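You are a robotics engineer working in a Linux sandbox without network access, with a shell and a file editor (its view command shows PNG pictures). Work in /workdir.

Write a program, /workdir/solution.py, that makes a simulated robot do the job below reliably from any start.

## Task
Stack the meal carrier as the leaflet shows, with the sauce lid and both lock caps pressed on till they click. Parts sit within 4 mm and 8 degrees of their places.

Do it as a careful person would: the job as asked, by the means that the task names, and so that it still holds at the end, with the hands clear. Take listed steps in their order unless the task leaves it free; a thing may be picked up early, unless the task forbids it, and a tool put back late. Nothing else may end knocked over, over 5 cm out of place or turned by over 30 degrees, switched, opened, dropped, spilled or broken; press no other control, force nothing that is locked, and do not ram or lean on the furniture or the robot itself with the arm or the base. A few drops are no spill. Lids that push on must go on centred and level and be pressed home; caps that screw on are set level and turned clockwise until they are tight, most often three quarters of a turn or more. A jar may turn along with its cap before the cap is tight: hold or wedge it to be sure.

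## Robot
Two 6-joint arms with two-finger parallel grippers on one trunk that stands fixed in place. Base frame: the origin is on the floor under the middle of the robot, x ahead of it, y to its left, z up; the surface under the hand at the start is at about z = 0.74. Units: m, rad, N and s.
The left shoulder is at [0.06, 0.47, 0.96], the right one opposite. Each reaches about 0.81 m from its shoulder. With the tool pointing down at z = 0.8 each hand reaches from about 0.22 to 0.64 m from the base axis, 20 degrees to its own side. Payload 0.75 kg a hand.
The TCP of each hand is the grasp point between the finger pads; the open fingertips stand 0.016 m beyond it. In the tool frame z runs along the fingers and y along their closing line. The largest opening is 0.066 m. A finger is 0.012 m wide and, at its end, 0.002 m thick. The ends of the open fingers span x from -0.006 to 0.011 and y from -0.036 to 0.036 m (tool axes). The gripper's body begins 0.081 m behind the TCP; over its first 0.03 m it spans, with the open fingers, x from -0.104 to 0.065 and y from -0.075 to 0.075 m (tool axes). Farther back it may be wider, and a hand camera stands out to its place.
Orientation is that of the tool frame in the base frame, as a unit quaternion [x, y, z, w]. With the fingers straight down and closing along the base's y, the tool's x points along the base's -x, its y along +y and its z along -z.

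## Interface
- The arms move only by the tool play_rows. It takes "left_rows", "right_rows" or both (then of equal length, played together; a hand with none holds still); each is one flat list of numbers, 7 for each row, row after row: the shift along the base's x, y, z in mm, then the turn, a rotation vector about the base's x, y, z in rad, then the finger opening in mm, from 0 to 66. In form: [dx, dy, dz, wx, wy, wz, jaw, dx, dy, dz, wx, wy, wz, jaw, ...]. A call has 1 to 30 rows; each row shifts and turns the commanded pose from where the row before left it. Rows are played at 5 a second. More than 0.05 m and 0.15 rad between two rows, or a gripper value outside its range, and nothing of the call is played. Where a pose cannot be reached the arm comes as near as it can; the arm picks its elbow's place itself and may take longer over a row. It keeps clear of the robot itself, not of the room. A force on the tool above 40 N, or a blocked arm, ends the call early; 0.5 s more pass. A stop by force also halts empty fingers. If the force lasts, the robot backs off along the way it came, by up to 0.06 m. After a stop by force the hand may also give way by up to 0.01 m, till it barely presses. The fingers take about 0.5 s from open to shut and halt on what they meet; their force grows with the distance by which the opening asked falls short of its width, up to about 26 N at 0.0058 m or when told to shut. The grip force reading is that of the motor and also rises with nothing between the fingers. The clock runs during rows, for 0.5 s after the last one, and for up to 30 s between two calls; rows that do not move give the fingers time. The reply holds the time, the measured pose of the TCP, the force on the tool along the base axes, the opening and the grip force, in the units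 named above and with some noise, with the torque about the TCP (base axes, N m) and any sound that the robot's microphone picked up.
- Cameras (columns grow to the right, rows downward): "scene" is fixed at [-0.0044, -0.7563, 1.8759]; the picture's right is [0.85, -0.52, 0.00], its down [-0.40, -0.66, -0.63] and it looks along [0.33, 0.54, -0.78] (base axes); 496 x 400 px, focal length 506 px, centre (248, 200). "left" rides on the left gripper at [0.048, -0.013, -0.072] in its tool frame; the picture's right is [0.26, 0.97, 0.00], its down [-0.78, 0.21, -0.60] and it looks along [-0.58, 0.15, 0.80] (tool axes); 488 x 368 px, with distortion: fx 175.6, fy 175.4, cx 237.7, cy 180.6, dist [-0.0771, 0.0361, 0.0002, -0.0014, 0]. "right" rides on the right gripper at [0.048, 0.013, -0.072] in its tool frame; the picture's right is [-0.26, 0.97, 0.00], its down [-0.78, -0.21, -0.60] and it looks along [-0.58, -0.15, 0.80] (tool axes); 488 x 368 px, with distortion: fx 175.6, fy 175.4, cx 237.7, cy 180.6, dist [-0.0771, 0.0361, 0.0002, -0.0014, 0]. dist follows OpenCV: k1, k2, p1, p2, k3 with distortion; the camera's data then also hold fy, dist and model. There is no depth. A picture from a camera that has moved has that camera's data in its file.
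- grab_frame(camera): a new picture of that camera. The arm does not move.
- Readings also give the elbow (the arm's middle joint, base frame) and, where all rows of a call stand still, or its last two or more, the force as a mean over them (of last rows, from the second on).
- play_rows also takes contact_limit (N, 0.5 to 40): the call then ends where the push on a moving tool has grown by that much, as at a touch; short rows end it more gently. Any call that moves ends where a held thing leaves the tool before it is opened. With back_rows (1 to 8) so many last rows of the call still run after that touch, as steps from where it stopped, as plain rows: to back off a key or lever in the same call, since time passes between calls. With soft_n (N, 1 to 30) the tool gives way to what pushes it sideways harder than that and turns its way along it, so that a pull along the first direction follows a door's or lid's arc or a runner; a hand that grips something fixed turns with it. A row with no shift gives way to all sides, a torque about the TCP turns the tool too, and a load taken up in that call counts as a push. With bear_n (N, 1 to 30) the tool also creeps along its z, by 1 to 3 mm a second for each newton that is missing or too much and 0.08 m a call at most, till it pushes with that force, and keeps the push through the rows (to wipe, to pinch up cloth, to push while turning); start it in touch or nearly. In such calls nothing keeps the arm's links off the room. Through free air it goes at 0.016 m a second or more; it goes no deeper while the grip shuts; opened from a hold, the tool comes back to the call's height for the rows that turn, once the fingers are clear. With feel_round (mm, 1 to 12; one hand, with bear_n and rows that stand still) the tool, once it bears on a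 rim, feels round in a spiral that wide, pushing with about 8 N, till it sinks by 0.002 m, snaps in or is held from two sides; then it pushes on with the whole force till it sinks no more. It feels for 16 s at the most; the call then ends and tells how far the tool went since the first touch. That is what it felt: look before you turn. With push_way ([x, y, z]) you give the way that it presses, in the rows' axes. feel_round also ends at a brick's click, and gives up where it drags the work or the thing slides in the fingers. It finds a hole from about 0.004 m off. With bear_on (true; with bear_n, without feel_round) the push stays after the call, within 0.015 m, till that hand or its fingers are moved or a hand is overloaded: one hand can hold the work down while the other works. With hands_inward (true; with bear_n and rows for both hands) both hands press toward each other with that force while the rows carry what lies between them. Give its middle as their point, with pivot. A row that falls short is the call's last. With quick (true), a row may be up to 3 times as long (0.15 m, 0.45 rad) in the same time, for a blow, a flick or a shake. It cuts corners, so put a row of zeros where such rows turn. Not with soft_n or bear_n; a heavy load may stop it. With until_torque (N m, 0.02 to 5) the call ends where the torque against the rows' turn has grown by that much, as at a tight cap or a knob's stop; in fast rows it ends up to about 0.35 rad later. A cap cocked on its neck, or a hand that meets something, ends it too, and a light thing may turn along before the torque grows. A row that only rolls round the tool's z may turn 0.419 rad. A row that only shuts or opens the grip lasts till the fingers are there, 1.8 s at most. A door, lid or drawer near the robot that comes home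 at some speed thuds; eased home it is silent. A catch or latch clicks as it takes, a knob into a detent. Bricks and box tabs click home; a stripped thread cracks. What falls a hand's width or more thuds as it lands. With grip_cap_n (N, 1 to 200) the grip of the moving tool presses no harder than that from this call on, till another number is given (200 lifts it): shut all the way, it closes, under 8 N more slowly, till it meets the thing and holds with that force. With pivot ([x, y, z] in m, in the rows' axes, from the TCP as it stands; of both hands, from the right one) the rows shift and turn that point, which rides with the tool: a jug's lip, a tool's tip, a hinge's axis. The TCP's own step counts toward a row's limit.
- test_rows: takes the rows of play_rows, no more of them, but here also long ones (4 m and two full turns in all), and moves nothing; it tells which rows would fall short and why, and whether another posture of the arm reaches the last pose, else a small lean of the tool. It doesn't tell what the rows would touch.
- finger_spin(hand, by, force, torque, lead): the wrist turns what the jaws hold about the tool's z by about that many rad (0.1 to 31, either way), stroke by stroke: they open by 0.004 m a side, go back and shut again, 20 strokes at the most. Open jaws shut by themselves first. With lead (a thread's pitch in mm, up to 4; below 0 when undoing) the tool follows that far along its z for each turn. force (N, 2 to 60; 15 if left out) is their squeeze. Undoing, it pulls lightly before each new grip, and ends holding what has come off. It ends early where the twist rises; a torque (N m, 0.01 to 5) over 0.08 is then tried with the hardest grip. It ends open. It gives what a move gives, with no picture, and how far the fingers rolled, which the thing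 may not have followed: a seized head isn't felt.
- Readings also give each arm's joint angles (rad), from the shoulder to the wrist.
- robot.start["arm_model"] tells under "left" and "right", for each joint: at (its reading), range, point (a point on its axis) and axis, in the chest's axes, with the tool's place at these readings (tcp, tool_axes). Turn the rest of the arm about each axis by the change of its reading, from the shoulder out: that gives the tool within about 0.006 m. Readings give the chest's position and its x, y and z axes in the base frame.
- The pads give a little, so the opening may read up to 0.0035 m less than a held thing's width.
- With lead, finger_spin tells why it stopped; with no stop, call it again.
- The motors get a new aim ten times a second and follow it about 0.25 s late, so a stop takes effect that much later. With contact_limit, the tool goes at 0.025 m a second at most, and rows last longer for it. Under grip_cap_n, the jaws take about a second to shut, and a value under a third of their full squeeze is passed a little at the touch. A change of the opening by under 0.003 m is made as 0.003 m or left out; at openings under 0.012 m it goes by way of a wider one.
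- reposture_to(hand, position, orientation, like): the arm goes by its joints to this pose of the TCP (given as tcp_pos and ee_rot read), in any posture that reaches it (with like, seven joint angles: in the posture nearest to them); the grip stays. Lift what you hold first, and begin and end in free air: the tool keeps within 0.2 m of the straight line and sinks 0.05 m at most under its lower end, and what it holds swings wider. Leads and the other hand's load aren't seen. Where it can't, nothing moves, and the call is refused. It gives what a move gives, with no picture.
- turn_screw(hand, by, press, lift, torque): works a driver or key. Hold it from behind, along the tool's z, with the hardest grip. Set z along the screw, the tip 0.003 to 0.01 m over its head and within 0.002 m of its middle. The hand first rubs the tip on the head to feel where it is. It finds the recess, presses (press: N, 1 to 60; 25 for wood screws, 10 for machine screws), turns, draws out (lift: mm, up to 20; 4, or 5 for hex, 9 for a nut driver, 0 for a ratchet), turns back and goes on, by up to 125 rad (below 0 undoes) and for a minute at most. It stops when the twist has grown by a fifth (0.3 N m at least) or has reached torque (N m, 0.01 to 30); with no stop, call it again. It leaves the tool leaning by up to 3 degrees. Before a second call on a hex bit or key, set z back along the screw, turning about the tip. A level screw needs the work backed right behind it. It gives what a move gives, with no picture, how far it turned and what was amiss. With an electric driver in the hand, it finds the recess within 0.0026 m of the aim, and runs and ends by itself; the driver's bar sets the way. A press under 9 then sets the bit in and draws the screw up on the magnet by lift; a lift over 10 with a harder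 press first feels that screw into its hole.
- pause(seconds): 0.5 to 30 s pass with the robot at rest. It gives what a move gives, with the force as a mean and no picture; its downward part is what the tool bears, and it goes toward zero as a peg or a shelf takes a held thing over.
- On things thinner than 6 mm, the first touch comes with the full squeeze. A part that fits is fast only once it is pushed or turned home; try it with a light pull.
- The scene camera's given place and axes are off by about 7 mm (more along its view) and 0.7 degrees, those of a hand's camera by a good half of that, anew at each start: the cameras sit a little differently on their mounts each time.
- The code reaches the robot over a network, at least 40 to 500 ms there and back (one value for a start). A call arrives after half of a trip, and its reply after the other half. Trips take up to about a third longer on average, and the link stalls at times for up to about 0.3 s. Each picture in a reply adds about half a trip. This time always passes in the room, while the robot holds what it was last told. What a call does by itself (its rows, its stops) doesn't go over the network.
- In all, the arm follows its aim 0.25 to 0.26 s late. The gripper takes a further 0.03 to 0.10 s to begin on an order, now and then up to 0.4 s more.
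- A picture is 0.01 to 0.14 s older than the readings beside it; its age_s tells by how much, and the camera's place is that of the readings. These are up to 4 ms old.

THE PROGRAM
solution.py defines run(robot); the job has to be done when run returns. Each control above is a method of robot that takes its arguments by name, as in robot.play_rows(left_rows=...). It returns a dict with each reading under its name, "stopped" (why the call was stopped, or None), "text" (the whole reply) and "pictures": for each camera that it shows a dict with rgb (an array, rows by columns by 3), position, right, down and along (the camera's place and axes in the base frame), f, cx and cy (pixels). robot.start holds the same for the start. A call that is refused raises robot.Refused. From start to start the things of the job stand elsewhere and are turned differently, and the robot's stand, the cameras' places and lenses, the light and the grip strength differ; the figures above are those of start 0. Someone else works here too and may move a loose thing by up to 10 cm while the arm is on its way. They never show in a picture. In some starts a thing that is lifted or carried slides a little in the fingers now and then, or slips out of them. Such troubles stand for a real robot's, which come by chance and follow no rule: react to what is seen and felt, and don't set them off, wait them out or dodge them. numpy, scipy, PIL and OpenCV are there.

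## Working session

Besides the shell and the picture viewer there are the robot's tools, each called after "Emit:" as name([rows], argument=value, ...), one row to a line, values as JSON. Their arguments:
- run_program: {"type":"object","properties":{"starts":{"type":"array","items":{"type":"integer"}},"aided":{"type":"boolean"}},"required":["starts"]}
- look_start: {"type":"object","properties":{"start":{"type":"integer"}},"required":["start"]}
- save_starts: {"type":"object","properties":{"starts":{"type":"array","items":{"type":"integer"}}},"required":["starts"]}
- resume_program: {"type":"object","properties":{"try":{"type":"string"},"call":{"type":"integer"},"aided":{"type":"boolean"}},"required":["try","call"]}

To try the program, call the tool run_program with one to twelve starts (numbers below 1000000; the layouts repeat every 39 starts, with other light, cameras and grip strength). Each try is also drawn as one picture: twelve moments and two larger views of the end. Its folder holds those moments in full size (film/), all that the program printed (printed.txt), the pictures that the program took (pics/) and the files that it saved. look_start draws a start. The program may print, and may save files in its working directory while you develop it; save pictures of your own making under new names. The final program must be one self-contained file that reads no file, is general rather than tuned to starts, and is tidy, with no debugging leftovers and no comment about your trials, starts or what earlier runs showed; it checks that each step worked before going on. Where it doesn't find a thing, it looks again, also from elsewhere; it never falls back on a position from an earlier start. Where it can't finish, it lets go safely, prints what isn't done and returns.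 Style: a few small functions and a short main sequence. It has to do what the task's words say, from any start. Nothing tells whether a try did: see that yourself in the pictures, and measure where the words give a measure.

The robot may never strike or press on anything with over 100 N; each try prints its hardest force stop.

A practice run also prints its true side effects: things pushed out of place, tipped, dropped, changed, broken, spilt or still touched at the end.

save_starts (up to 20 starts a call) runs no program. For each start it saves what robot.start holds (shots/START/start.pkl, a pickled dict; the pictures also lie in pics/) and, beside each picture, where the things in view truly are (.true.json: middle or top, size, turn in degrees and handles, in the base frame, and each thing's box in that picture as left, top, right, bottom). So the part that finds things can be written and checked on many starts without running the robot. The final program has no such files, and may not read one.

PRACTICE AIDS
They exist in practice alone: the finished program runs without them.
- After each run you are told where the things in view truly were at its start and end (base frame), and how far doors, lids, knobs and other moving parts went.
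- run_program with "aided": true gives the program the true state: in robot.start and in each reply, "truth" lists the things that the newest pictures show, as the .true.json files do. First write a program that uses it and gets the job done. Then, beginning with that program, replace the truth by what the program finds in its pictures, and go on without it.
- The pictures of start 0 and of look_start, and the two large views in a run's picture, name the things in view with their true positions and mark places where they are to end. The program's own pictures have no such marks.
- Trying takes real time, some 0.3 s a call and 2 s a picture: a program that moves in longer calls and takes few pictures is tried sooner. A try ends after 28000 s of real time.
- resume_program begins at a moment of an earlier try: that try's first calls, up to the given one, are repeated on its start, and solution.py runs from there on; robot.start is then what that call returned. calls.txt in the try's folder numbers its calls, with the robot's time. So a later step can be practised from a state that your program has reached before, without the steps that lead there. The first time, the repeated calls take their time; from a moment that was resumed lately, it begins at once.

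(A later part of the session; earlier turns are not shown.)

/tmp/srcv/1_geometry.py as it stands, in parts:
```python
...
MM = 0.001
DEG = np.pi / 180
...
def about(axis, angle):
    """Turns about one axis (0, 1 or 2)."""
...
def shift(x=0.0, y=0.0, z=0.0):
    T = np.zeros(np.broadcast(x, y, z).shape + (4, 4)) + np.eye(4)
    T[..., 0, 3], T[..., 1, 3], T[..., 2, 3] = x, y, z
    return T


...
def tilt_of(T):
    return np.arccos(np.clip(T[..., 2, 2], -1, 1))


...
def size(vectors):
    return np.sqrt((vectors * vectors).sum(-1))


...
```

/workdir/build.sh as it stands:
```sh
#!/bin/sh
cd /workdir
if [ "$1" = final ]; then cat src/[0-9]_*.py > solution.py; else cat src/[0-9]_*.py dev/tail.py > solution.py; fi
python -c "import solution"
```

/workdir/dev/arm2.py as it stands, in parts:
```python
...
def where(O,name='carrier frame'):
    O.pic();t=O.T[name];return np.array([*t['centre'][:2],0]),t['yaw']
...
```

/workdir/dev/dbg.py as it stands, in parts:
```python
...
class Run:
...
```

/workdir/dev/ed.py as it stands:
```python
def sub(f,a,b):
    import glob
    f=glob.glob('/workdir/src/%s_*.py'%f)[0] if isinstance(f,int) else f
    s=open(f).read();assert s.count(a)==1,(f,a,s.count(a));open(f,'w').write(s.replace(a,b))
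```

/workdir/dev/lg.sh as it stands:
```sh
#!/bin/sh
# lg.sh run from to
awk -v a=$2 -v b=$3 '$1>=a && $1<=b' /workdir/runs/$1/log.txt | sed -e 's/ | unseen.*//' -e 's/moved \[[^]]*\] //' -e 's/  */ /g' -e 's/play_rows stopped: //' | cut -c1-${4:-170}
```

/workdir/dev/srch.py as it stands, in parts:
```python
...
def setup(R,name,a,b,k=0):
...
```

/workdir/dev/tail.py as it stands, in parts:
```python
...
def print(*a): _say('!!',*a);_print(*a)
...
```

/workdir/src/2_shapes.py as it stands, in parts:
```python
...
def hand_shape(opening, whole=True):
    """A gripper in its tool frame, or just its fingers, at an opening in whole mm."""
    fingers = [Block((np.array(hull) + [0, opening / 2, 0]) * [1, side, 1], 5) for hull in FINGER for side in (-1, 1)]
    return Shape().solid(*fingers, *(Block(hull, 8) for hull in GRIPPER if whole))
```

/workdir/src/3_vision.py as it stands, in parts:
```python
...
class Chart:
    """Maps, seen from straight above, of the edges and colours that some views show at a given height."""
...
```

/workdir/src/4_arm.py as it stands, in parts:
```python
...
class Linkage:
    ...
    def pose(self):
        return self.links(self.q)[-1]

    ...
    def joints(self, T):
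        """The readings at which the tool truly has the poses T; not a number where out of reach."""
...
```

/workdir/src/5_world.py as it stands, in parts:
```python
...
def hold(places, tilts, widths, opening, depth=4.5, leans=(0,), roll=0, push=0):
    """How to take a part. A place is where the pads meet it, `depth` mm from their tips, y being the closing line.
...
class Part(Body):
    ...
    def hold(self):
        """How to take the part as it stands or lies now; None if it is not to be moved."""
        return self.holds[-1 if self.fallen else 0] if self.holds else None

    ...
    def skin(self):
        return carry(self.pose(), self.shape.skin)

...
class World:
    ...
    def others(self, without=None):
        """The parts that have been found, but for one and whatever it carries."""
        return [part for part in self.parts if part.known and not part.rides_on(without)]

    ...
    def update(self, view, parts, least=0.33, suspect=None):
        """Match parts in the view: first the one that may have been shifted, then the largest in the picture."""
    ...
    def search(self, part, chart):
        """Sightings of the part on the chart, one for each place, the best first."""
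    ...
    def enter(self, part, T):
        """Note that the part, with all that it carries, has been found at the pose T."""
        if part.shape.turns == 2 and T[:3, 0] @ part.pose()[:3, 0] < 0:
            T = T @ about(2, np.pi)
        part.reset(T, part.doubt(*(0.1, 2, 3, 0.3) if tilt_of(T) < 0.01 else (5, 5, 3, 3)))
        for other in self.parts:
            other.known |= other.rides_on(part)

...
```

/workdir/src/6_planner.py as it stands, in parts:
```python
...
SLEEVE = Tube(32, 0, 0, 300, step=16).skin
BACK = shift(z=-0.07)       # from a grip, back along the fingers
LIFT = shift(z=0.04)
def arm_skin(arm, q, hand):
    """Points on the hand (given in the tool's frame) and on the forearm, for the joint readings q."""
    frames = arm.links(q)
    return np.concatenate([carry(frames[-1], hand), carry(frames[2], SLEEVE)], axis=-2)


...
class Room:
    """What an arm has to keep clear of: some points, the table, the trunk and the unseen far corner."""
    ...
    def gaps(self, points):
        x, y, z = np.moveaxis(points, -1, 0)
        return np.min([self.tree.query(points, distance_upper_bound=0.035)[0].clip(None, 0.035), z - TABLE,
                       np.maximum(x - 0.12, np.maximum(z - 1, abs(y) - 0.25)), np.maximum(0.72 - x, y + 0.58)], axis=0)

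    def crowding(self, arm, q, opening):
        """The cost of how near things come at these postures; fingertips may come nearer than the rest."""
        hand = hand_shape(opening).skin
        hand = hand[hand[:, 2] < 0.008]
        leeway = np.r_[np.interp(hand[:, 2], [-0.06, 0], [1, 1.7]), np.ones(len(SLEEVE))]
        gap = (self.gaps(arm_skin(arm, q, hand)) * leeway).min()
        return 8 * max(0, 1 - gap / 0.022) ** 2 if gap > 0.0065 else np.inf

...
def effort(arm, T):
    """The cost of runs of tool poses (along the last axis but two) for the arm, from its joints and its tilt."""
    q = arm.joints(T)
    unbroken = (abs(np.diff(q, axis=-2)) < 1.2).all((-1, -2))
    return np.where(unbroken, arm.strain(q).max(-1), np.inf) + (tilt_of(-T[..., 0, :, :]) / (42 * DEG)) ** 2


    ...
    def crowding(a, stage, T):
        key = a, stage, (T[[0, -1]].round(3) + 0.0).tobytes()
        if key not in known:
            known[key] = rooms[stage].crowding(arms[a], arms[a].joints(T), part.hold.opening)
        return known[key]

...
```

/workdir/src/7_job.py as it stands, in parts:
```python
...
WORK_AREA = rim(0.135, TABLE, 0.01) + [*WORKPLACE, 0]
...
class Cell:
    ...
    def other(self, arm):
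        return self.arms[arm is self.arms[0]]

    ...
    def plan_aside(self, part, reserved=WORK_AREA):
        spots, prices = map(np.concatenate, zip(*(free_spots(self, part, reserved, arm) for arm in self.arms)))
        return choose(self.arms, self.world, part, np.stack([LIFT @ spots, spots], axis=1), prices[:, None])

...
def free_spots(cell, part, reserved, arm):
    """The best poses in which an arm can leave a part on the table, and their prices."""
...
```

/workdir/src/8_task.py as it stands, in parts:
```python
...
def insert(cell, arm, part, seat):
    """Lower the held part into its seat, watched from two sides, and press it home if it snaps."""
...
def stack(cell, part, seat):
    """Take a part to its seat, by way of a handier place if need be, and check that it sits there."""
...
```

```bash
cd /workdir; dev/lg.sh 034_start243 272 333 170; echo; dev/lg.sh 034_start234 254 351 150 | grep -v '  look'
```

```text
 272 551.6 !! lock cap: dropped on purpose
 272 551.6 find lock cap
 276 556.0 search lock cap 0.57 [366 -420 761] t180 0.17 [350 -241 750] t90
 280 569.0 search lock cap 0.75 [366 -424 761] t180
 280 569.0 find lock cap
 284 577.4 search lock cap 0.75 [366 -424 761] t180
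 284 577.4 aside lock cap
 284 577.4 pick lock cap right tilt 36
 286 606.9 look r q0.81 w61 lock cap err[3.4 -0.1 -1.4] y0.0 t179/180 true[361 -421] foot740
 288 609.8 look r q0.80 w69 lock cap err[3.3 -0.1 -1.5] y0.0 t179/180 true[361 -421] foot740
 290 612.1 look r q0.74 w74 lock cap err[3.3 -0.3 -1.2] y0.0 t179/180 true[361 -421] foot740
 292 614.5 home [0.0 1.3 -1.9] [-0.1 0.1 0.0]
 293 615.9 width 18.1
 295 617.6 look r q0.85 w47 lock cap err[4.1 -0.2 -2.0] y0.0 t179/179 true[366 -420] foot780
 297 621.9 look r q0.63 w47 lock cap err[4.5 -2.6 0.2] y0.0 t113/113 true[348 -397] foot773
 299 626.6 press 1 [0.7 -0.9 0.7] [-0.3 0.1 0.1]
 299 626.6 release
 302 629.8 look r q0.47 w60 lock cap err[4.0 -5.5 -9.1] y0.0 t111/89 true[348 -390] foot736
 302 629.8 find lock cap
 306 639.2 search lock cap 0.51 [347 -380 750] t90 0.23 [341 -289 748] t30
 306 639.2 aside lid
 306 639.2 pick lid right tilt 15
 308 654.3 look r q0.63 w172 lid err[2.8 -0.8 0.3] y0.0 t0/0 true[316 -304] foot740
 310 657.4 look r q0.61 w167 lid err[2.9 -1.0 0.3] y0.0 t0/0 true[316 -304] foot740
 312 659.8 look r q0.56 w164 lid err[2.9 -1.0 0.3] y0.0 t0/0 true[316 -304] foot740
 314 662.1 home [1.1 0.5 1.1] [0.2 -0.0 -0.2]
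 315 663.5 width 17.5
 317 665.3 look r q0.57 w130 lid err[2.3 -0.9 0.2] y0.0 t0/0 true[317 -305] foot780
 319 667.2 look r q0.63 w128 lid err[2.4 -1.1 1.1] y0.0 t0/0 true[293 -273] foot778
 321 672.0 press 1 [-0.2 -0.6 -0.4] [0.0 0.1 -0.0]
 321 672.0 release
 324 676.0 look r q0.65 w172 lid err[2.7 -0.4 0.0] y0.0 t0/0 true[293 -273] foot740
 324 676.0 find lock cap
 328 680.8 search lock cap 0.58 [347 -380 750] t90 0.22 [540 -361 759] t90
 328 680.8 aside lid
 328 680.8 pick lid right tilt 15
 330 695.9 look r q0.64 w168 lid err[2.6 -0.2 0.1] y0.0 t0/0 true[293 -273] foot740
 332 698.8 look r q0.05 w167 lid err[28.6 50.8 0.1] y0.0 t0/0 true[267 -324] foot740
 333 700.6 !! lid: it is not where it was
 333 700.6 find lid

 254 523.6 !! lock cap: dropped on purpose
 254 523.6 find lock cap
 258 533.5 search lock cap 0.55 [424 -74 761] t180 0.25 [578 -156 742] t0
 262 546.1 search lock cap 0.53 [425 -74 761] t180 0.32 [293 -91 749] t41
 262 546.1 find lock cap
 266 562.4 search lock cap 0.43 [425 -74 761] t180 0.38 [304 -90 748] t34
 266 562.4 aside lock cap
 266 562.4 pick lock cap right tilt 35
 268 596.8 look r q0.67 w64 lock cap err[-0.2 -4.5 -1.5] y0.0 t179/180 true[425 -69] foot740
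 270 599.7 look r q0.71 w74 lock cap err[-0.3 -4.7 -1.5] y0.0 t180/180 true[425 -69] foot740
 272 602.1 look r q0.70 w75 lock cap err[-0.2 -5.0 -1.2] y0.0 t179/180 true[425 -69] foot740
 276 606.7 home [-3.0 -0.3 -3.0] [-0.1 0.3 0.0]
 277 608.1 width 18.7
 279 610.0 look r q0.74 w54 lock cap err[0.1 -5.6 -2.1] y0.0 t180/179 true[419 -65] foot771
 281 616.7 look r q0.69 w52 lock cap err[-2.6 -3.6 -2.0] y0.0 t113/112 true[436 -179] foot776
 283 621.9 press 1 [1.0 0.4 1.0] [0.5 0.1 -0.6]
 283 621.9 release
 286 625.1 look r q0.43 w62 lock cap err[-4.0 0.0 -7.0] y0.0 t112/89 true[448 -190] foot736
 286 625.1 find lock cap
 290 637.5 search lock cap 0.38 [449 -207 750] t90 0.31 [314 -132 744] t16
 290 637.5 aside lid
 290 637.5 pick lid right tilt 15
 292 654.4 look r q0.58 w167 lid err[-1.4 -6.7 -0.4] y0.0 t0/0 true[579 -147] foot740
 294 657.2 look r q0.56 w166 lid err[-1.6 -6.8 -0.3] y0.0 t0/0 true[579 -147] foot740
 296 659.6 look r q0.55 w162 lid err[-1.7 -6.8 -0.3] y0.0 t0/0 true[579 -147] foot740
 296 659.6 home [0.8 -0.4 -0.8] [0.1 -0.1 0.1]
 297 661.6 width 17.7
 299 663.4 look r q0.54 w124 lid err[-1.1 -6.5 -0.1] y0.0 t0/0 true[578 -147] foot775
 301 665.3 look r q0.58 w123 lid err[-1.2 -6.9 -0.0] y0.0 t0/0 true[546 -170] foot781
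 303 670.8 press 1 [-0.6 -0.5 -1.1] [-0.1 0.5 -0.1]
 303 670.8 release
 306 674.0 look r q0.59 w181 lid err[-1.3 -7.0 0.0] y0.0 t0/0 true[545 -168] foot740
 306 674.0 find lock cap
 310 681.6 search lock cap 0.40 [449 -207 750] t90 0.28 [542 -175 751] t30
 310 681.6 aside lid
 310 681.6 pick lid right tilt 15
 312 698.3 look r q0.59 w170 lid err[-1.7 -6.9 0.1] y0.0 t0/0 true[545 -168] foot740
 314 701.1 look r q0.54 w164 lid err[-1.8 -6.8 0.2] y0.0 t0/0 true[545 -168] foot740
 316 703.5 look r q0.51 w160 lid err[-1.9 -6.8 0.2] y0.0 t0/0 true[545 -168] foot740
 316 703.5 home [0.3 0.7 0.1] [-0.0 -0.2 -0.1]
 317 705.4 width 17.7
 319 707.2 look r q0.54 w117 lid err[-2.1 -6.7 0.9] y0.0 t0/0 true[546 -168] foot775
 321 709.2 look r q0.54 w118 lid err[-1.2 -6.2 1.1] y0.0 t1/0 true[527 -129] foot785
 323 715.1 press 1 [0.0 0.3 -0.7] [0.2 -0.1 0.0]
 323 715.1 release
 326 718.3 look r q0.59 w175 lid err[-1.4 -6.0 0.0] y0.0 t0/0 true[525 -130] foot740
 326 718.3 find lock cap
 330 726.9 search lock cap 0.44 [449 -206 750] t90 0.27 [524 -136 742] t0
 330 726.9 aside lock cap
 330 726.9 pick lock cap right tilt 22
 332 743.6 look r q0.49 w34 lock cap err[-2.1 -5.6 -1.5] y0.0 t87/89 true[448 -190] foot736
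 334 746.5 look r q0.47 w42 lock cap err[-2.1 -5.5 -1.6] y0.0 t87/89 true[448 -190] foot736
 336 749.0 look r q0.56 w43 lock cap err[-2.2 -5.6 -1.7] y0.0 t87/89 true[448 -190] foot736
 336 749.0 home [-0.4 -0.3 -0.0] [0.0 0.1 -0.0]
 337 750.9 width 18.0
 339 752.7 look r q0.57 w30 lock cap err[-2.5 -6.6 -2.0] y0.0 t88/89 true[449 -190] foot778
 341 758.4 look r q0.66 w29 lock cap err[-1.3 -8.4 0.4] y0.0 t17/17 true[447 -248] foot780
 343 763.6 press 1 [0.3 -0.6 0.2] [-0.3 -0.2 0.3]
 343 763.6 release
 346 766.9 look r q0.34 w33 lock cap err[1.8 -12.1 2.6] y0.0 t16/0 true[446 -245] foot740
 346 766.9 !! lock cap: not righted
 346 766.9 find lock cap
 351 778.0 search lock cap 0.39 [445 -252 740] t0 0.36 [345 -249 754] t25
 351 778.0 RIGHTED lock cap
 351 778.0 aside sauce tub
 351 778.0 pick sauce tub right tilt 15
```

```bash
cd /workdir; cat dev/why.py; cat dev/mc.sh; ls dev; dev/lg.sh 034_start243 380 406 170
```

```text
"""why.py RUN name#k firstcall lastcall: why can a part not be put aside?"""
from srch import *
R=Run(sys.argv[1]);name,_,k=sys.argv[2].partition('#');cell,part,views=setup(R,name,int(sys.argv[3]),int(sys.argv[4]),int(k or 0))
for a in cell.arms: a.held=None
last=part.pose()[:2,3]
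s=cell.world.search(part,Chart(views,last-.19,last+.19))[0]
cell.world.enter(part,s.pose)
for v in views: cell.world.update(v,[part])
cell.bounds=np.array([.23,-.5]),np.array([.7,.46])
X=part.pose();print(X.round(3),'low',part.skin()[:,2].min(),'tilt',tilt_of(X)/DEG,[(t['centre'],t['tilt'],t['yaw']) for t in R.truth if t['name']==NAMES.get(name,name)])
print([(p.name,p.pose()[:3,3].round(3)) for p in cell.world.others(part) if p.name in('board','frame')])
grips=part.hold.grips;takes=X@grips;takes=np.stack([takes,takes@BACK@shift(z=.035),takes@BACK,LIFT@takes],axis=1)
room=Room([o.skin() for o in cell.world.others()]);cocked=abs((X@grips)[:,2,1])/(4*DEG)
for arm in cell.arms:
    e=effort(arm,takes)
    for i in np.argsort(e+cocked)[:14]:
        if np.isfinite(e[i]) and cocked[i]<5:
            hand=hand_shape(part.hold.opening).skin;hand=hand[hand[:,2]<.008];P=arm_skin(arm,arm.joints(takes[i,:3]),hand);g=room.gaps(P)*np.r_[np.interp(hand[:,2],[-.06,0],[1,1.7]),np.ones(len(SLEEVE))];j=np.unravel_index(g.argmin(),g.shape)
            print(arm.side,i,'eff %.1f cock %.1f tilt %.0f'%(e[i],cocked[i],tilt_of(-takes[i,0])/DEG),'gap %.1f'%(g.min()/MM),j[0],(hand[j[1]]/MM).round() if j[1]<len(hand) else 'arm',P[j].round(3))
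#!/bin/sh
cd /workdir
timeout ${4:-560} python dev/mc.py "list($1)[::2]" "$2" $3 > /tmp/mc_a.txt 2>&1 &
timeout ${4:-560} python dev/mc.py "list($1)[1::2]" "$2" $3 > /tmp/mc_b.txt 2>&1; wait
cat /tmp/mc_a.txt /tmp/mc_b.txt | awk '{print $1,$3,($4~/^\[/?"":$4)}' | sort | uniq -c; grep -hv "^ok" /tmp/mc_a.txt /tmp/mc_b.txt | head -30 | cut -c1-200
anchor.py
arm1.py
arm2.py
base.py
bore.py
c1.py
c2.py
c3.py
c4.py
c5.py
cap.py
crop.py
d1.py
d2.py
d3.py
d4.py
d5.py
d6.py
dbg.py
dbg2.py
drop_tail.py
drops.py
e1.py
e2.py
e3.py
e4.py
ed.py
ev.py
evs.sh
f1.py
f2.py
f3.py
fake.py
g1.py
g2.py
inner.py
lf.py
lg.sh
lib.py
mc.py
mc.sh
miss.py
mkdata.py
notes.py
p1.py
p10.py
p2.py
p3.py
p4.py
p5.py
p6.py
p7.py
p8.py
p9.py
plan.py
probe_cap.py
q1.py
resume.sh
resume_tail.py
rp.py
rp.sh
s1.py
s2.py
srch.py
stat.py
sv.py
t1.py
t2.py
t3.py
t4.py
t5.py
t6.py
tail.py
variants.txt
vis0.py
why.py
wq.py
 381 782.7 look r q0.65 w175 lid err[2.1 0.0 0.0] y0.0 t0/0 true[294 -254] foot740
 381 782.7 !! lock cap: not righted
 381 782.7 find lock cap
 386 796.4 search lock cap 0.57 [347 -379 750] t90 0.41 [494 -218 742] t21
 386 796.4 find lock cap
 390 806.9 search lock cap 0.52 [347 -379 750] t90 0.29 [296 -250 743] t0
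 390 806.9 aside lock cap
 390 806.9 !! lock cap: it cannot be reached
 390 806.9 find lock cap
 394 827.5 search lock cap 0.57 [347 -381 750] t90 0.24 [360 -189 755] t18
 394 827.5 find lock cap
 398 844.2 search lock cap 0.58 [347 -379 750] t90 0.30 [354 -183 757] t20
 398 844.2 aside lock cap
 398 844.2 !! lock cap: it cannot be reached
 398 844.2 find lock cap
 402 859.7 search lock cap 0.60 [347 -381 750] t90 0.15 [206 -392 740] t0
 402 859.7 find lock cap
 406 871.7 search lock cap 0.53 [346 -379 750] t90 0.20 [322 -188 750] t90
 406 871.7 aside lock cap
 406 871.7 !! lock cap: it cannot be reached
 406 871.7 !! FAILED gave up on the lock cap
 406 871.7 aside sauce tub
 406 871.7 pick sauce tub right tilt 25
```

```bash
cd /workdir; python dev/why.py 034_start243 'lock cap#0' 386 390 2>&1 | cut -c1-200; cat dev/mc.py
```

```text
[[-0.944  0.004  0.329  0.348]
 [-0.329 -0.014 -0.944 -0.38 ]
 [ 0.    -1.     0.014  0.748]
 [ 0.     0.     0.     1.   ]] low 0.7385565271075497 tilt 89.17562321200188 [([0.617, -0.391, 0.75], 0, 28.0), ([0.348, -0.39, 0.749], 89, 16.0)]
[('frame', array([0.314, 0.003, 0.74 ])), ('board', array([ 0.488, -0.309,  0.74 ]))]
right 318 eff 0.4 cock 0.0 tilt 11 gap 17.8 0 [ -3. -20.   7.] [ 0.336 -0.405  0.752]
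right 342 eff 0.4 cock 0.0 tilt 11 gap 17.9 0 [ 10. -20.   7.] [ 0.373 -0.394  0.751]
right 320 eff 0.5 cock 0.0 tilt 1 gap 18.1 0 [10. 20.  7.] [ 0.368 -0.379  0.753]
right 344 eff 0.5 cock 0.0 tilt 1 gap 18.2 0 [ -3. -20.   7.] [ 0.369 -0.381  0.753]
right 316 eff 0.5 cock 0.0 tilt 24 gap 17.3 0 [ -3. -20.   7.] [ 0.336 -0.405  0.75 ]
right 346 eff 0.5 cock 0.0 tilt 21 gap 17.4 0 [-3. 20.  7.] [ 0.331 -0.392  0.751]
right 322 eff 0.6 cock 0.0 tilt 21 gap 17.1 0 [ 10. -20.   7.] [ 0.331 -0.391  0.75 ]
right 340 eff 0.7 cock 0.0 tilt 24 gap 16.2 0 [ 10. -20.   7.] [ 0.373 -0.394  0.75 ]
right 314 eff 0.8 cock 0.0 tilt 34 gap 15.3 0 [-3. 24.  7.] [ 0.377 -0.391  0.749]
right 312 eff 1.1 cock 0.0 tilt 42 gap 5.5 0 [-104.   21.  -81.] [ 0.418 -0.519  0.745]
right 338 eff 1.3 cock 0.0 tilt 34 gap 13.7 0 [ 10. -20.   7.] [ 0.373 -0.394  0.748]
right 310 eff 1.3 cock 0.0 tilt 46 gap -4.3 0 [-104.   21.  -81.] [ 0.418 -0.518  0.736]
right 308 eff 1.6 cock 0.0 tilt 50 gap -14.1 0 [-104.   21.  -81.] [ 0.418 -0.517  0.726]
right 336 eff 1.9 cock 0.0 tilt 42 gap 11.7 0 [ 10. -20.   7.] [ 0.373 -0.394  0.747]
"""drop scenarios for the planner: mc.py "[layouts]" "names" samples"""
import plan,lib
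from plan import *
names=sys.argv[2].split(',');N=int(sys.argv[3]);S={}
move0,stack0=Cell.move,lib.stack
def drop(cell,arm,q,rng):
    part=arm.held;X0=part.pose();X1=arm.links(q)[-1]@part.local;d=X1[:2,3]-X0[:2,3]
    others=[o for o in cell.world.others(part) if o.name!='board'];tree=cKDTree(np.vstack([o.skin() for o in others])[:,:2])
    board=[o for o in cell.world.parts if o.name=='board'][0]
    for _ in range(60):
        u=1-rng.uniform(.06,.16)/size(d) if os.environ.get('NEAR') else min(1,rng.uniform(0,.22)/size(d));p=X0[:2,3]+u*d+rng.normal(0,.012,2)
        yaw=yaw_of(X0)+u*((yaw_of(X1)-yaw_of(X0)+np.pi)%(2*np.pi)-np.pi)+rng.normal(0,.2)
        T=shift(*p,TABLE)@about(2,yaw)
        if part.name in TOPPLED: T=T@about(2,np.pi*rng.integers(2))@TOPPLED[part.name]
        elif part.name=='lock cap' and rng.random()<.7: T=shift(z=.0097)@T@about(2,rng.uniform(0,6.28))@LYING
        sk=carry(T,part.shape.skin);on=board.covers(sk).mean()
        if 0<on<1: continue
        if on: T=shift(z=.009)@T
        if on and cKDTree(board.skin()[board.skin()[:,2]>.751,:2]).query(sk[:,:2])[0].min()<.003: continue
        if tree.query(sk[:,:2])[0].min()>.003: return T
def move(cell,arm,q):
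    part=arm.held
    if part and part.name in names and not S.get('child') and q is not None and part.pose()[2,3]<.86 and (arm.links(q)[-1][2,3]>.93 or not os.environ.get('NEAR')):
        S['n']=S.get('n',0)+1
        for k in range(N):
            sys.stdout.flush()
            if os.fork()==0:
                S['child']=1;seed=hash((k,S['i'],S['n']))%2**31;T=drop(cell,arm,q,np.random.default_rng(seed))
                if T is None: os._exit(0)
                S['T']=T;S['log']=[];S['t']=time.time();lib.print=lambda *a:S['log'].append(' '.join(map(str,a)))
                p0=Cell.pick
                Cell.pick=lambda c,p,pl:(S['log'].append('%s:%s%d'%(p.name[:3],pl.arm.side[0],tilt_of(-p.pose()@pl.reach)/DEG)),p0(c,p,pl))
                arm.held=None;part.reset(T,np.zeros(6));S['name']=part.name
                raise Trouble('slip')
            os.wait()
    move0(cell,arm,q)
Cell.move=move
att0=lib.attempt
def attempt(cell,action,part,*a):
    top=action is lib.stack
    try: att0(cell,action,part,*a);ok='ok  '
    except Trouble:
        if not(top and S.get('child')): raise
        ok='FAIL'
    if top and S.get('child'):
        T=S['T'];print(ok,S['i'],S['name'],(T[:3,3]*1000).round(),'x %.0f z %.0f t%.0f'%(np.arctan2(T[1,0],T[0,0])/DEG,np.arctan2(T[1,2],T[0,2])/DEG,tilt_of(T)/DEG),' '.join(dict.fromkeys(S['log'][1:])) if ok=='FAIL' else ' '.join(S['log'][1:]),'%.0fs'%(time.time()-S['t']),flush=True);os._exit(0)
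    if top and part.name==LAST and (part.name!='lock cap' or S.setdefault('caps',[]).append(1) or len(S['caps'])==2): raise KeyboardInterrupt
lib.attempt=attempt
order=['blue pot','divider','yellow pot','sauce tub','sauce lid','red pot','lid','handle','lock cap'];LAST=max(names,key=order.index)
if LAST=='lid': LAST='handle'
for i in eval(sys.argv[1]):
    S.clear();S['i']=i
    try: test(i,1)
    except KeyboardInterrupt: pass
```

```bash
cd /workdir; cat dev/srch.py; cat > /tmp/w2.py <<'E'
import sys; sys.path.insert(0,'/workdir/dev')
from srch import *
R=Run(sys.argv[1]);name,_,k=sys.argv[2].partition('#');cell,part,views=setup(R,name,int(sys.argv[3]),int(sys.argv[4]),int(k or 0))
for a in cell.arms: a.held=None
last=part.pose()[:2,3]
s=cell.world.search(part,Chart(views,last-.19,last+.19))[0]
cell.world.enter(part,s.pose)
for v in views: cell.world.update(v,[part])
cell.bounds=np.array([.23,-.5]),np.array([.7,.46])
print(part.pose().round(3))
print([(p.name,p.pose()[:3,3].round(3)) for p in cell.world.others()])
print(cell.plan_aside(part))
E
python /tmp/w2.py 034_start243 'lock cap#0' 386 390
```

```text
"""redo a search offline: RUN name firstcall lastcall [radius]"""
from dbg import *
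def setup(R,name,a,b,k=0):
    n=max(m for m in R.snaps if m<a);cell,arm,p=R.restore(n);cell.look(arm,p)
    part=[p for p in cell.world.parts if p.name==name][k];views=[]
    if isinstance(part.parent,Linkage):
        T=part.pose();part.parent.held=None;part.reset(shift(z=TABLE-T[2,3])@T,doubt(5,5,10,10))
    for m in range(n+1,b+1):
        e=R.calls[m][4]
        if 'left_tcp_pos' in e:
            for x in cell.arms: x.read(e)
        if e.get('pictures'):
            R.n=m
            arm=cell.arms['right' in e['pictures']];v=cell.grab(arm);cell.world.update(v,cell.world.others(part));views+=[v]*(m>=a);R.truth=e.get('truth') or R.truth
    return cell,part,views
def allsearch(world,part,chart):
    results,shape,screens=[],world.assembly(part),world.screens(part)
    for poses,sigma,odds in world.guesses(part,shape,chart):
        views=[v for v in chart.views if v.covers(poses[0])]
        if views:
          for best in world.polish(shape,views,poses,sigma):
            for T in [world.right_way_round(shape,views,best,screens)] if part.name=='lock cap' else [best]: results.append((world.rate(shape,views,T,screens),odds,T))
    return sorted(results,key=lambda r:-r[0]*r[1])
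def show(cell,part,views,Ts,fn='/workdir/v/dbg.png',k=3,wh=(400,300)):
    ims=[]
    for T in [None]+Ts:
        for v in views:
            X=Ts[0] if T is None else T
            part.reset(X,np.zeros(6));im=canvas(v,k,False) if T is None else overlay(cell,v,[part],k)
            c=v.pixels(carry(inv(v.pose),part.skin()[::10])).mean(0)*k;w,h=wh
            x=int(np.clip(c[0]-w/2,0,im.shape[1]-w));y=int(np.clip(c[1]-h/2,0,im.shape[0]-h));ims.append(im[y:y+h,x:x+w])
    tile(ims,max(len(views),2)*(2 if len(views)<3 else 1),fn)
if __name__=='__main__':
    R=Run(sys.argv[1]);name,_,k=sys.argv[2].partition('#');cell,part,views=setup(R,name,int(sys.argv[3]),int(sys.argv[4]),int(k or 0))
    last=part.pose()[:2,3];print('last',part.pose()[:3,3],part.parent and part.parent.name,[(t['centre'],t['tilt'],t['yaw']) for t in R.truth if t['name']==NAMES.get(name,name)])
    t0=time.time();r=allsearch(cell.world,part,Chart(views,last-.16,last+.16) if len(views)<3 else Chart(views))
    print('%.1f s'%(time.time()-t0))
    for q,o,T in r[:6]: print('%.2f x%.2f'%(q,o),(T[:3,3]*1000).round(),'tilt %.0f'%(tilt_of(T)/DEG),T[:3,2].round(2))
    show(cell,part,views[:4],[x[2] for x in r[:3]])
[[-0.944  0.004  0.329  0.348]
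 [-0.329 -0.014 -0.944 -0.38 ]
 [ 0.    -1.     0.014  0.748]
 [ 0.     0.     0.     1.   ]]
[('leaflet', array([0.775, 0.037, 0.74 ])), ('blue pot', array([0.313, 0.002, 0.745])), ('yellow pot', array([0.515, 0.257, 0.74 ])), ('red pot', array([0.476, 0.442, 0.74 ])), ('lid', array([ 0.492, -0.133,  0.74 ])), ('lid', array([ 0.358, -0.135,  0.74 ])), ('lid', array([ 0.296, -0.254,  0.74 ])), ('frame', array([0.314, 0.003, 0.74 ])), ('board', array([ 0.488, -0.309,  0.74 ])), ('divider', array([0.314, 0.003, 0.749])), ('handle', array([0.62, 0.46, 0.74])), ('sauce tub', array([ 0.672, -0.327,  0.74 ])), ('sauce lid', array([ 0.62 , -0.147,  0.74 ])), ('lock cap', array([ 0.348, -0.38 ,  0.748])), ('lock cap', array([ 0.622, -0.39 ,  0.74 ]))]
None
```

```bash
cd /workdir; cat >> /tmp/w2.py <<'E'
arm=cell.arms[1]
spots,prices=free_spots(cell,part,WORK_AREA,arm)
print(len(spots),np.unique((spots[:,:2,3]*100).round(),axis=0)[:40].tolist())
grips=part.hold.grips
room=Room([o.skin() for o in cell.world.others(part)])
for g in (318,342,320,344,336,314):
    T=np.stack([LIFT@spots,spots],axis=1)@grips[g]
    T=np.concatenate([T,T[...,-1:,:,:]@np.array([BACK@shift(z=.035),BACK])],axis=-3)
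    e=effort(arm,T)+prices
    ii=np.argsort(e)[:4]
    print(g,grips[g].round(2)[:3,1],[(i,round(e[i],1),round(tilt_of(spots[i])/DEG),room.crowding(arm,arm.joints(T[i]),38)) for i in ii])
room0=Room([o.skin() for o in cell.world.others()])
X=part.pose();takes=X@grips;takes=np.stack([takes,takes@BACK@shift(z=.035),takes@BACK,LIFT@takes],axis=1)
for g in (318,342,320,344): print(g,room0.crowding(arm,arm.joints(takes[g,:3]),38))
E
python /tmp/w2.py 034_start243 'lock cap#0' 386 390 | tail -12 | cut -c1-400
```

```text
[[-0.944  0.004  0.329  0.348]
 [-0.329 -0.014 -0.944 -0.38 ]
 [ 0.    -1.     0.014  0.748]
 [ 0.     0.     0.     1.   ]]
[('leaflet', array([0.775, 0.037, 0.74 ])), ('blue pot', array([0.313, 0.002, 0.745])), ('yellow pot', array([0.515, 0.257, 0.74 ])), ('red pot', array([0.476, 0.442, 0.74 ])), ('lid', array([ 0.492, -0.133,  0.74 ])), ('lid', array([ 0.358, -0.135,  0.74 ])), ('lid', array([ 0.296, -0.254,  0.74 ])), ('frame', array([0.314, 0.003, 0.74 ])), ('board', array([ 0.488, -0.309,  0.74 ])), ('divider', 
None
540 [[29.0, -38.0], [31.0, -38.0], [33.0, -44.0], [35.0, -42.0], [37.0, -46.0], [41.0, -46.0], [43.0, -44.0], [44.0, -46.0], [46.0, -44.0], [54.0, -44.0]]
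318 [-1.  0.  0.] [(np.int64(10), np.float64(8.8), 16, inf), (np.int64(178), np.float64(9.2), 16, inf), (np.int64(232), np.float64(9.6), 16, inf), (np.int64(174), np.float64(9.7), 16, inf)]
342 [ 1. -0.  0.] [(np.int64(11), np.float64(7.0), 16, inf), (np.int64(16), np.float64(7.0), 16, inf), (np.int64(65), np.float64(7.1), 16, inf), (np.int64(70), np.float64(7.2), 16, inf)]Traceback (most recent call last):
  File "/tmp/w2.py", line 23, in <module>
    print(g,grips[g].round(2)[:3,1],[(i,round(e[i],1),round(tilt_of(spots[i])/DEG),room.crowding(arm,arm.joints(T[i]),38)) for i in ii])
                                                                                   ~~~~~~~~~~~~~^^^^^^^^^^^^^^^^^^^^^^^^^
  File "/workdir/src/6_planner.py", line 38, in crowding
    gap = (self.gaps(arm_skin(arm, q, hand)) * leeway).min()
           ~~~~~~~~~^^^^^^^^^^^^^^^^^^^^^^^^
  File "/workdir/src/6_planner.py", line 30, in gaps
    return np.min([self.tree.query(points, distance_upper_bound=0.035)[0].clip(None, 0.035), z - TABLE,
                   ~~~~~~~~~~~~~~~^^^^^^^^^^^^^^^^^^^^^^^^^^^^^^^^^^^^
  File "scipy/spatial/_ckdtree.pyx", line 794, in scipy.spatial._ckdtree.cKDTree.query
ValueError: 'x' must be finite, check for nan or inf values
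```

```bash
cd /workdir; sed -i '/^for g in (318,342,320,344,336,314):/,$d' /tmp/w2.py; cat >> /tmp/w2.py <<'E'
hand=hand_shape(38).skin;hand=hand[hand[:,2]<.008]
for g in (318,342,320,344,336,314):
    T=np.stack([LIFT@spots,spots],axis=1)@grips[g]
    T=np.concatenate([T,T[...,-1:,:,:]@np.array([BACK@shift(z=.035),BACK])],axis=-3)
    e=effort(arm,T)+prices
    for tl in (16,90,112):
        ee=np.where(abs(tilt_of(spots)/DEG-tl)<2,e,np.inf);i=ee.argmin()
        if not np.isfinite(ee[i]): print(g,tl,'none');continue
        P=arm_skin(arm,arm.joints(T[i]),hand);gp=room.gaps(P)*np.r_[np.interp(hand[:,2],[-.06,0],[1,1.7]),np.ones(len(SLEEVE))];j=np.unravel_index(gp.argmin(),gp.shape)
        print(g,tl,round(ee[i],1),spots[i,:3,3].round(3),'tool tilt %.0f'%(tilt_of(-T[i,1])/DEG),'gap %.1f'%(gp.min()/MM),j[0],(hand[j[1]]/MM).round() if j[1]<len(hand) else 'arm',P[j].round(3))
room0=Room([o.skin() for o in cell.world.others()])
X=part.pose();takes=X@grips;takes=np.stack([takes,takes@BACK@shift(z=.035),takes@BACK,LIFT@takes],axis=1)
for g in (318,342,320,344): print(g,room0.crowding(arm,arm.joints(takes[g,:3]),38))
E
python /tmp/w2.py 034_start243 'lock cap#0' 386 390 | tail -22 | cut -c1-200
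```

```text
318 16 8.8 [ 0.445 -0.46   0.743] tool tilt 94 gap -61.1 3 [  66.  -35. -110.] [ 0.347 -0.293  0.679]
318 90 none
318 112 none
342 16 7.0 [ 0.445 -0.46   0.743] tool tilt 94 gap -105.3 3 [-104.  -21. -130.] [ 0.328 -0.288  0.635]
342 90 none
342 112 none
320 16 none
320 90 none
320 112 none
344 16 none
344 90 none
344 112 none
336 16 2.9 [ 0.445 -0.46   0.743] tool tilt 63 gap -37.2 1 [-104.  -21.  -81.] [ 0.379 -0.579  0.703]
336 90 none
336 112 none
314 16 4.4 [ 0.445 -0.46   0.743] tool tilt 71 gap -20.5 1 [ 66. -29. -62.] [ 0.416 -0.366  0.72 ]
314 90 none
314 112 none
318 0.289033770840322
342 0.27482114219574066
320 0.24754312888828756
344 0.2407533724740013
```

```bash
cd /workdir; cat > /tmp/e.py <<'E'
import sys; sys.path.insert(0,'/workdir/dev')
from ed import sub
sub(5,"END_FOR_END = shift(z=0.021) @ about(0, np.pi)","END_FOR_END = shift(z=0.021) @ about(1, np.pi)")
sub(5,'''        results.sort(key=lambda result: -result[0])
''','''        twins = [other.pose()[:3, 3] for other in self.others(part) if other.name == part.name]
        results = [(rating, T) for rating, T in results
                   if all(size((T[:3, 3] - twin) * [1, 1, 0.4]) > 0.013 for twin in twins)]
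        results.sort(key=lambda result: -result[0])
''')
E
python /tmp/e.py; ./build.sh; cat dev/lib.py | head -20; python /tmp/w2.py 034_start243 'lock cap#0' 386 390 2>&1 | head -7 | cut -c1-200
```

```text
import sys,glob,pickle,time,os
os.environ.setdefault('OMP_NUM_THREADS','1');os.environ.setdefault('OPENBLAS_NUM_THREADS','1')
import numpy as np,cv2
cv2.setNumThreads(1)
np.set_printoptions(precision=4,suppress=True,linewidth=200)
_src={_f:open(_f).read() for _f in sorted(glob.glob(os.environ.get('SRC','/workdir/src')+'/[0-9]_*.py'))}
for _k in filter(None,os.environ.get('VAR','').split('+')):
    for _a,_b in eval(open('/workdir/dev/variants.txt').read())[_k]:
        assert sum(t.count(_a) for t in _src.values())==1,_a
        _src={f:t.replace(_a,_b) for f,t in _src.items()}
for _f,_t in _src.items(): exec(compile(_t,_f,'exec'))
def tile(ims,cols,dst):
    h=max(i.shape[0] for i in ims);w=max(i.shape[1] for i in ims);o=np.zeros((h*((len(ims)+cols-1)//cols),w*cols,3),'uint8')
    for n,i in enumerate(ims): o[h*(n//cols):h*(n//cols)+i.shape[0],w*(n%cols):w*(n%cols)+i.shape[1]]=i
    cv2.imwrite(dst,o)
def canvas(v,k=1,mask=True):
    im=np.ascontiguousarray(v.rgb[...,::-1])
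    im=cv2.resize(im,None,fx=k,fy=k,interpolation=cv2.INTER_CUBIC)
    if mask:
        m=cv2.resize(v.free,None,fx=k,fy=k,interpolation=0).astype('uint8');c,_=cv2.findContours(m,cv2.RETR_LIST,cv2.CHAIN_APPROX_NONE);cv2.drawContours(im,c,-1,(255,0,255),1)
[[ 0.944 -0.004  0.329  0.348]
 [ 0.329  0.013 -0.944 -0.38 ]
 [-0.     1.     0.013  0.748]
 [ 0.     0.     0.     1.   ]]
[('leaflet', array([0.775, 0.037, 0.74 ])), ('blue pot', array([0.313, 0.002, 0.745])), ('yellow pot', array([0.515, 0.257, 0.74 ])), ('red pot', array([0.476, 0.442, 0.74 ])), ('lid', array([ 0.492, 
Plan(arm=<lib.Arm object at 0x7f430d554410>, grip=array([[ 0.    ,  1.    , -0.    ,  0.    ],
       [ 0.5736, -0.    , -0.8192,  0.008 ],
```

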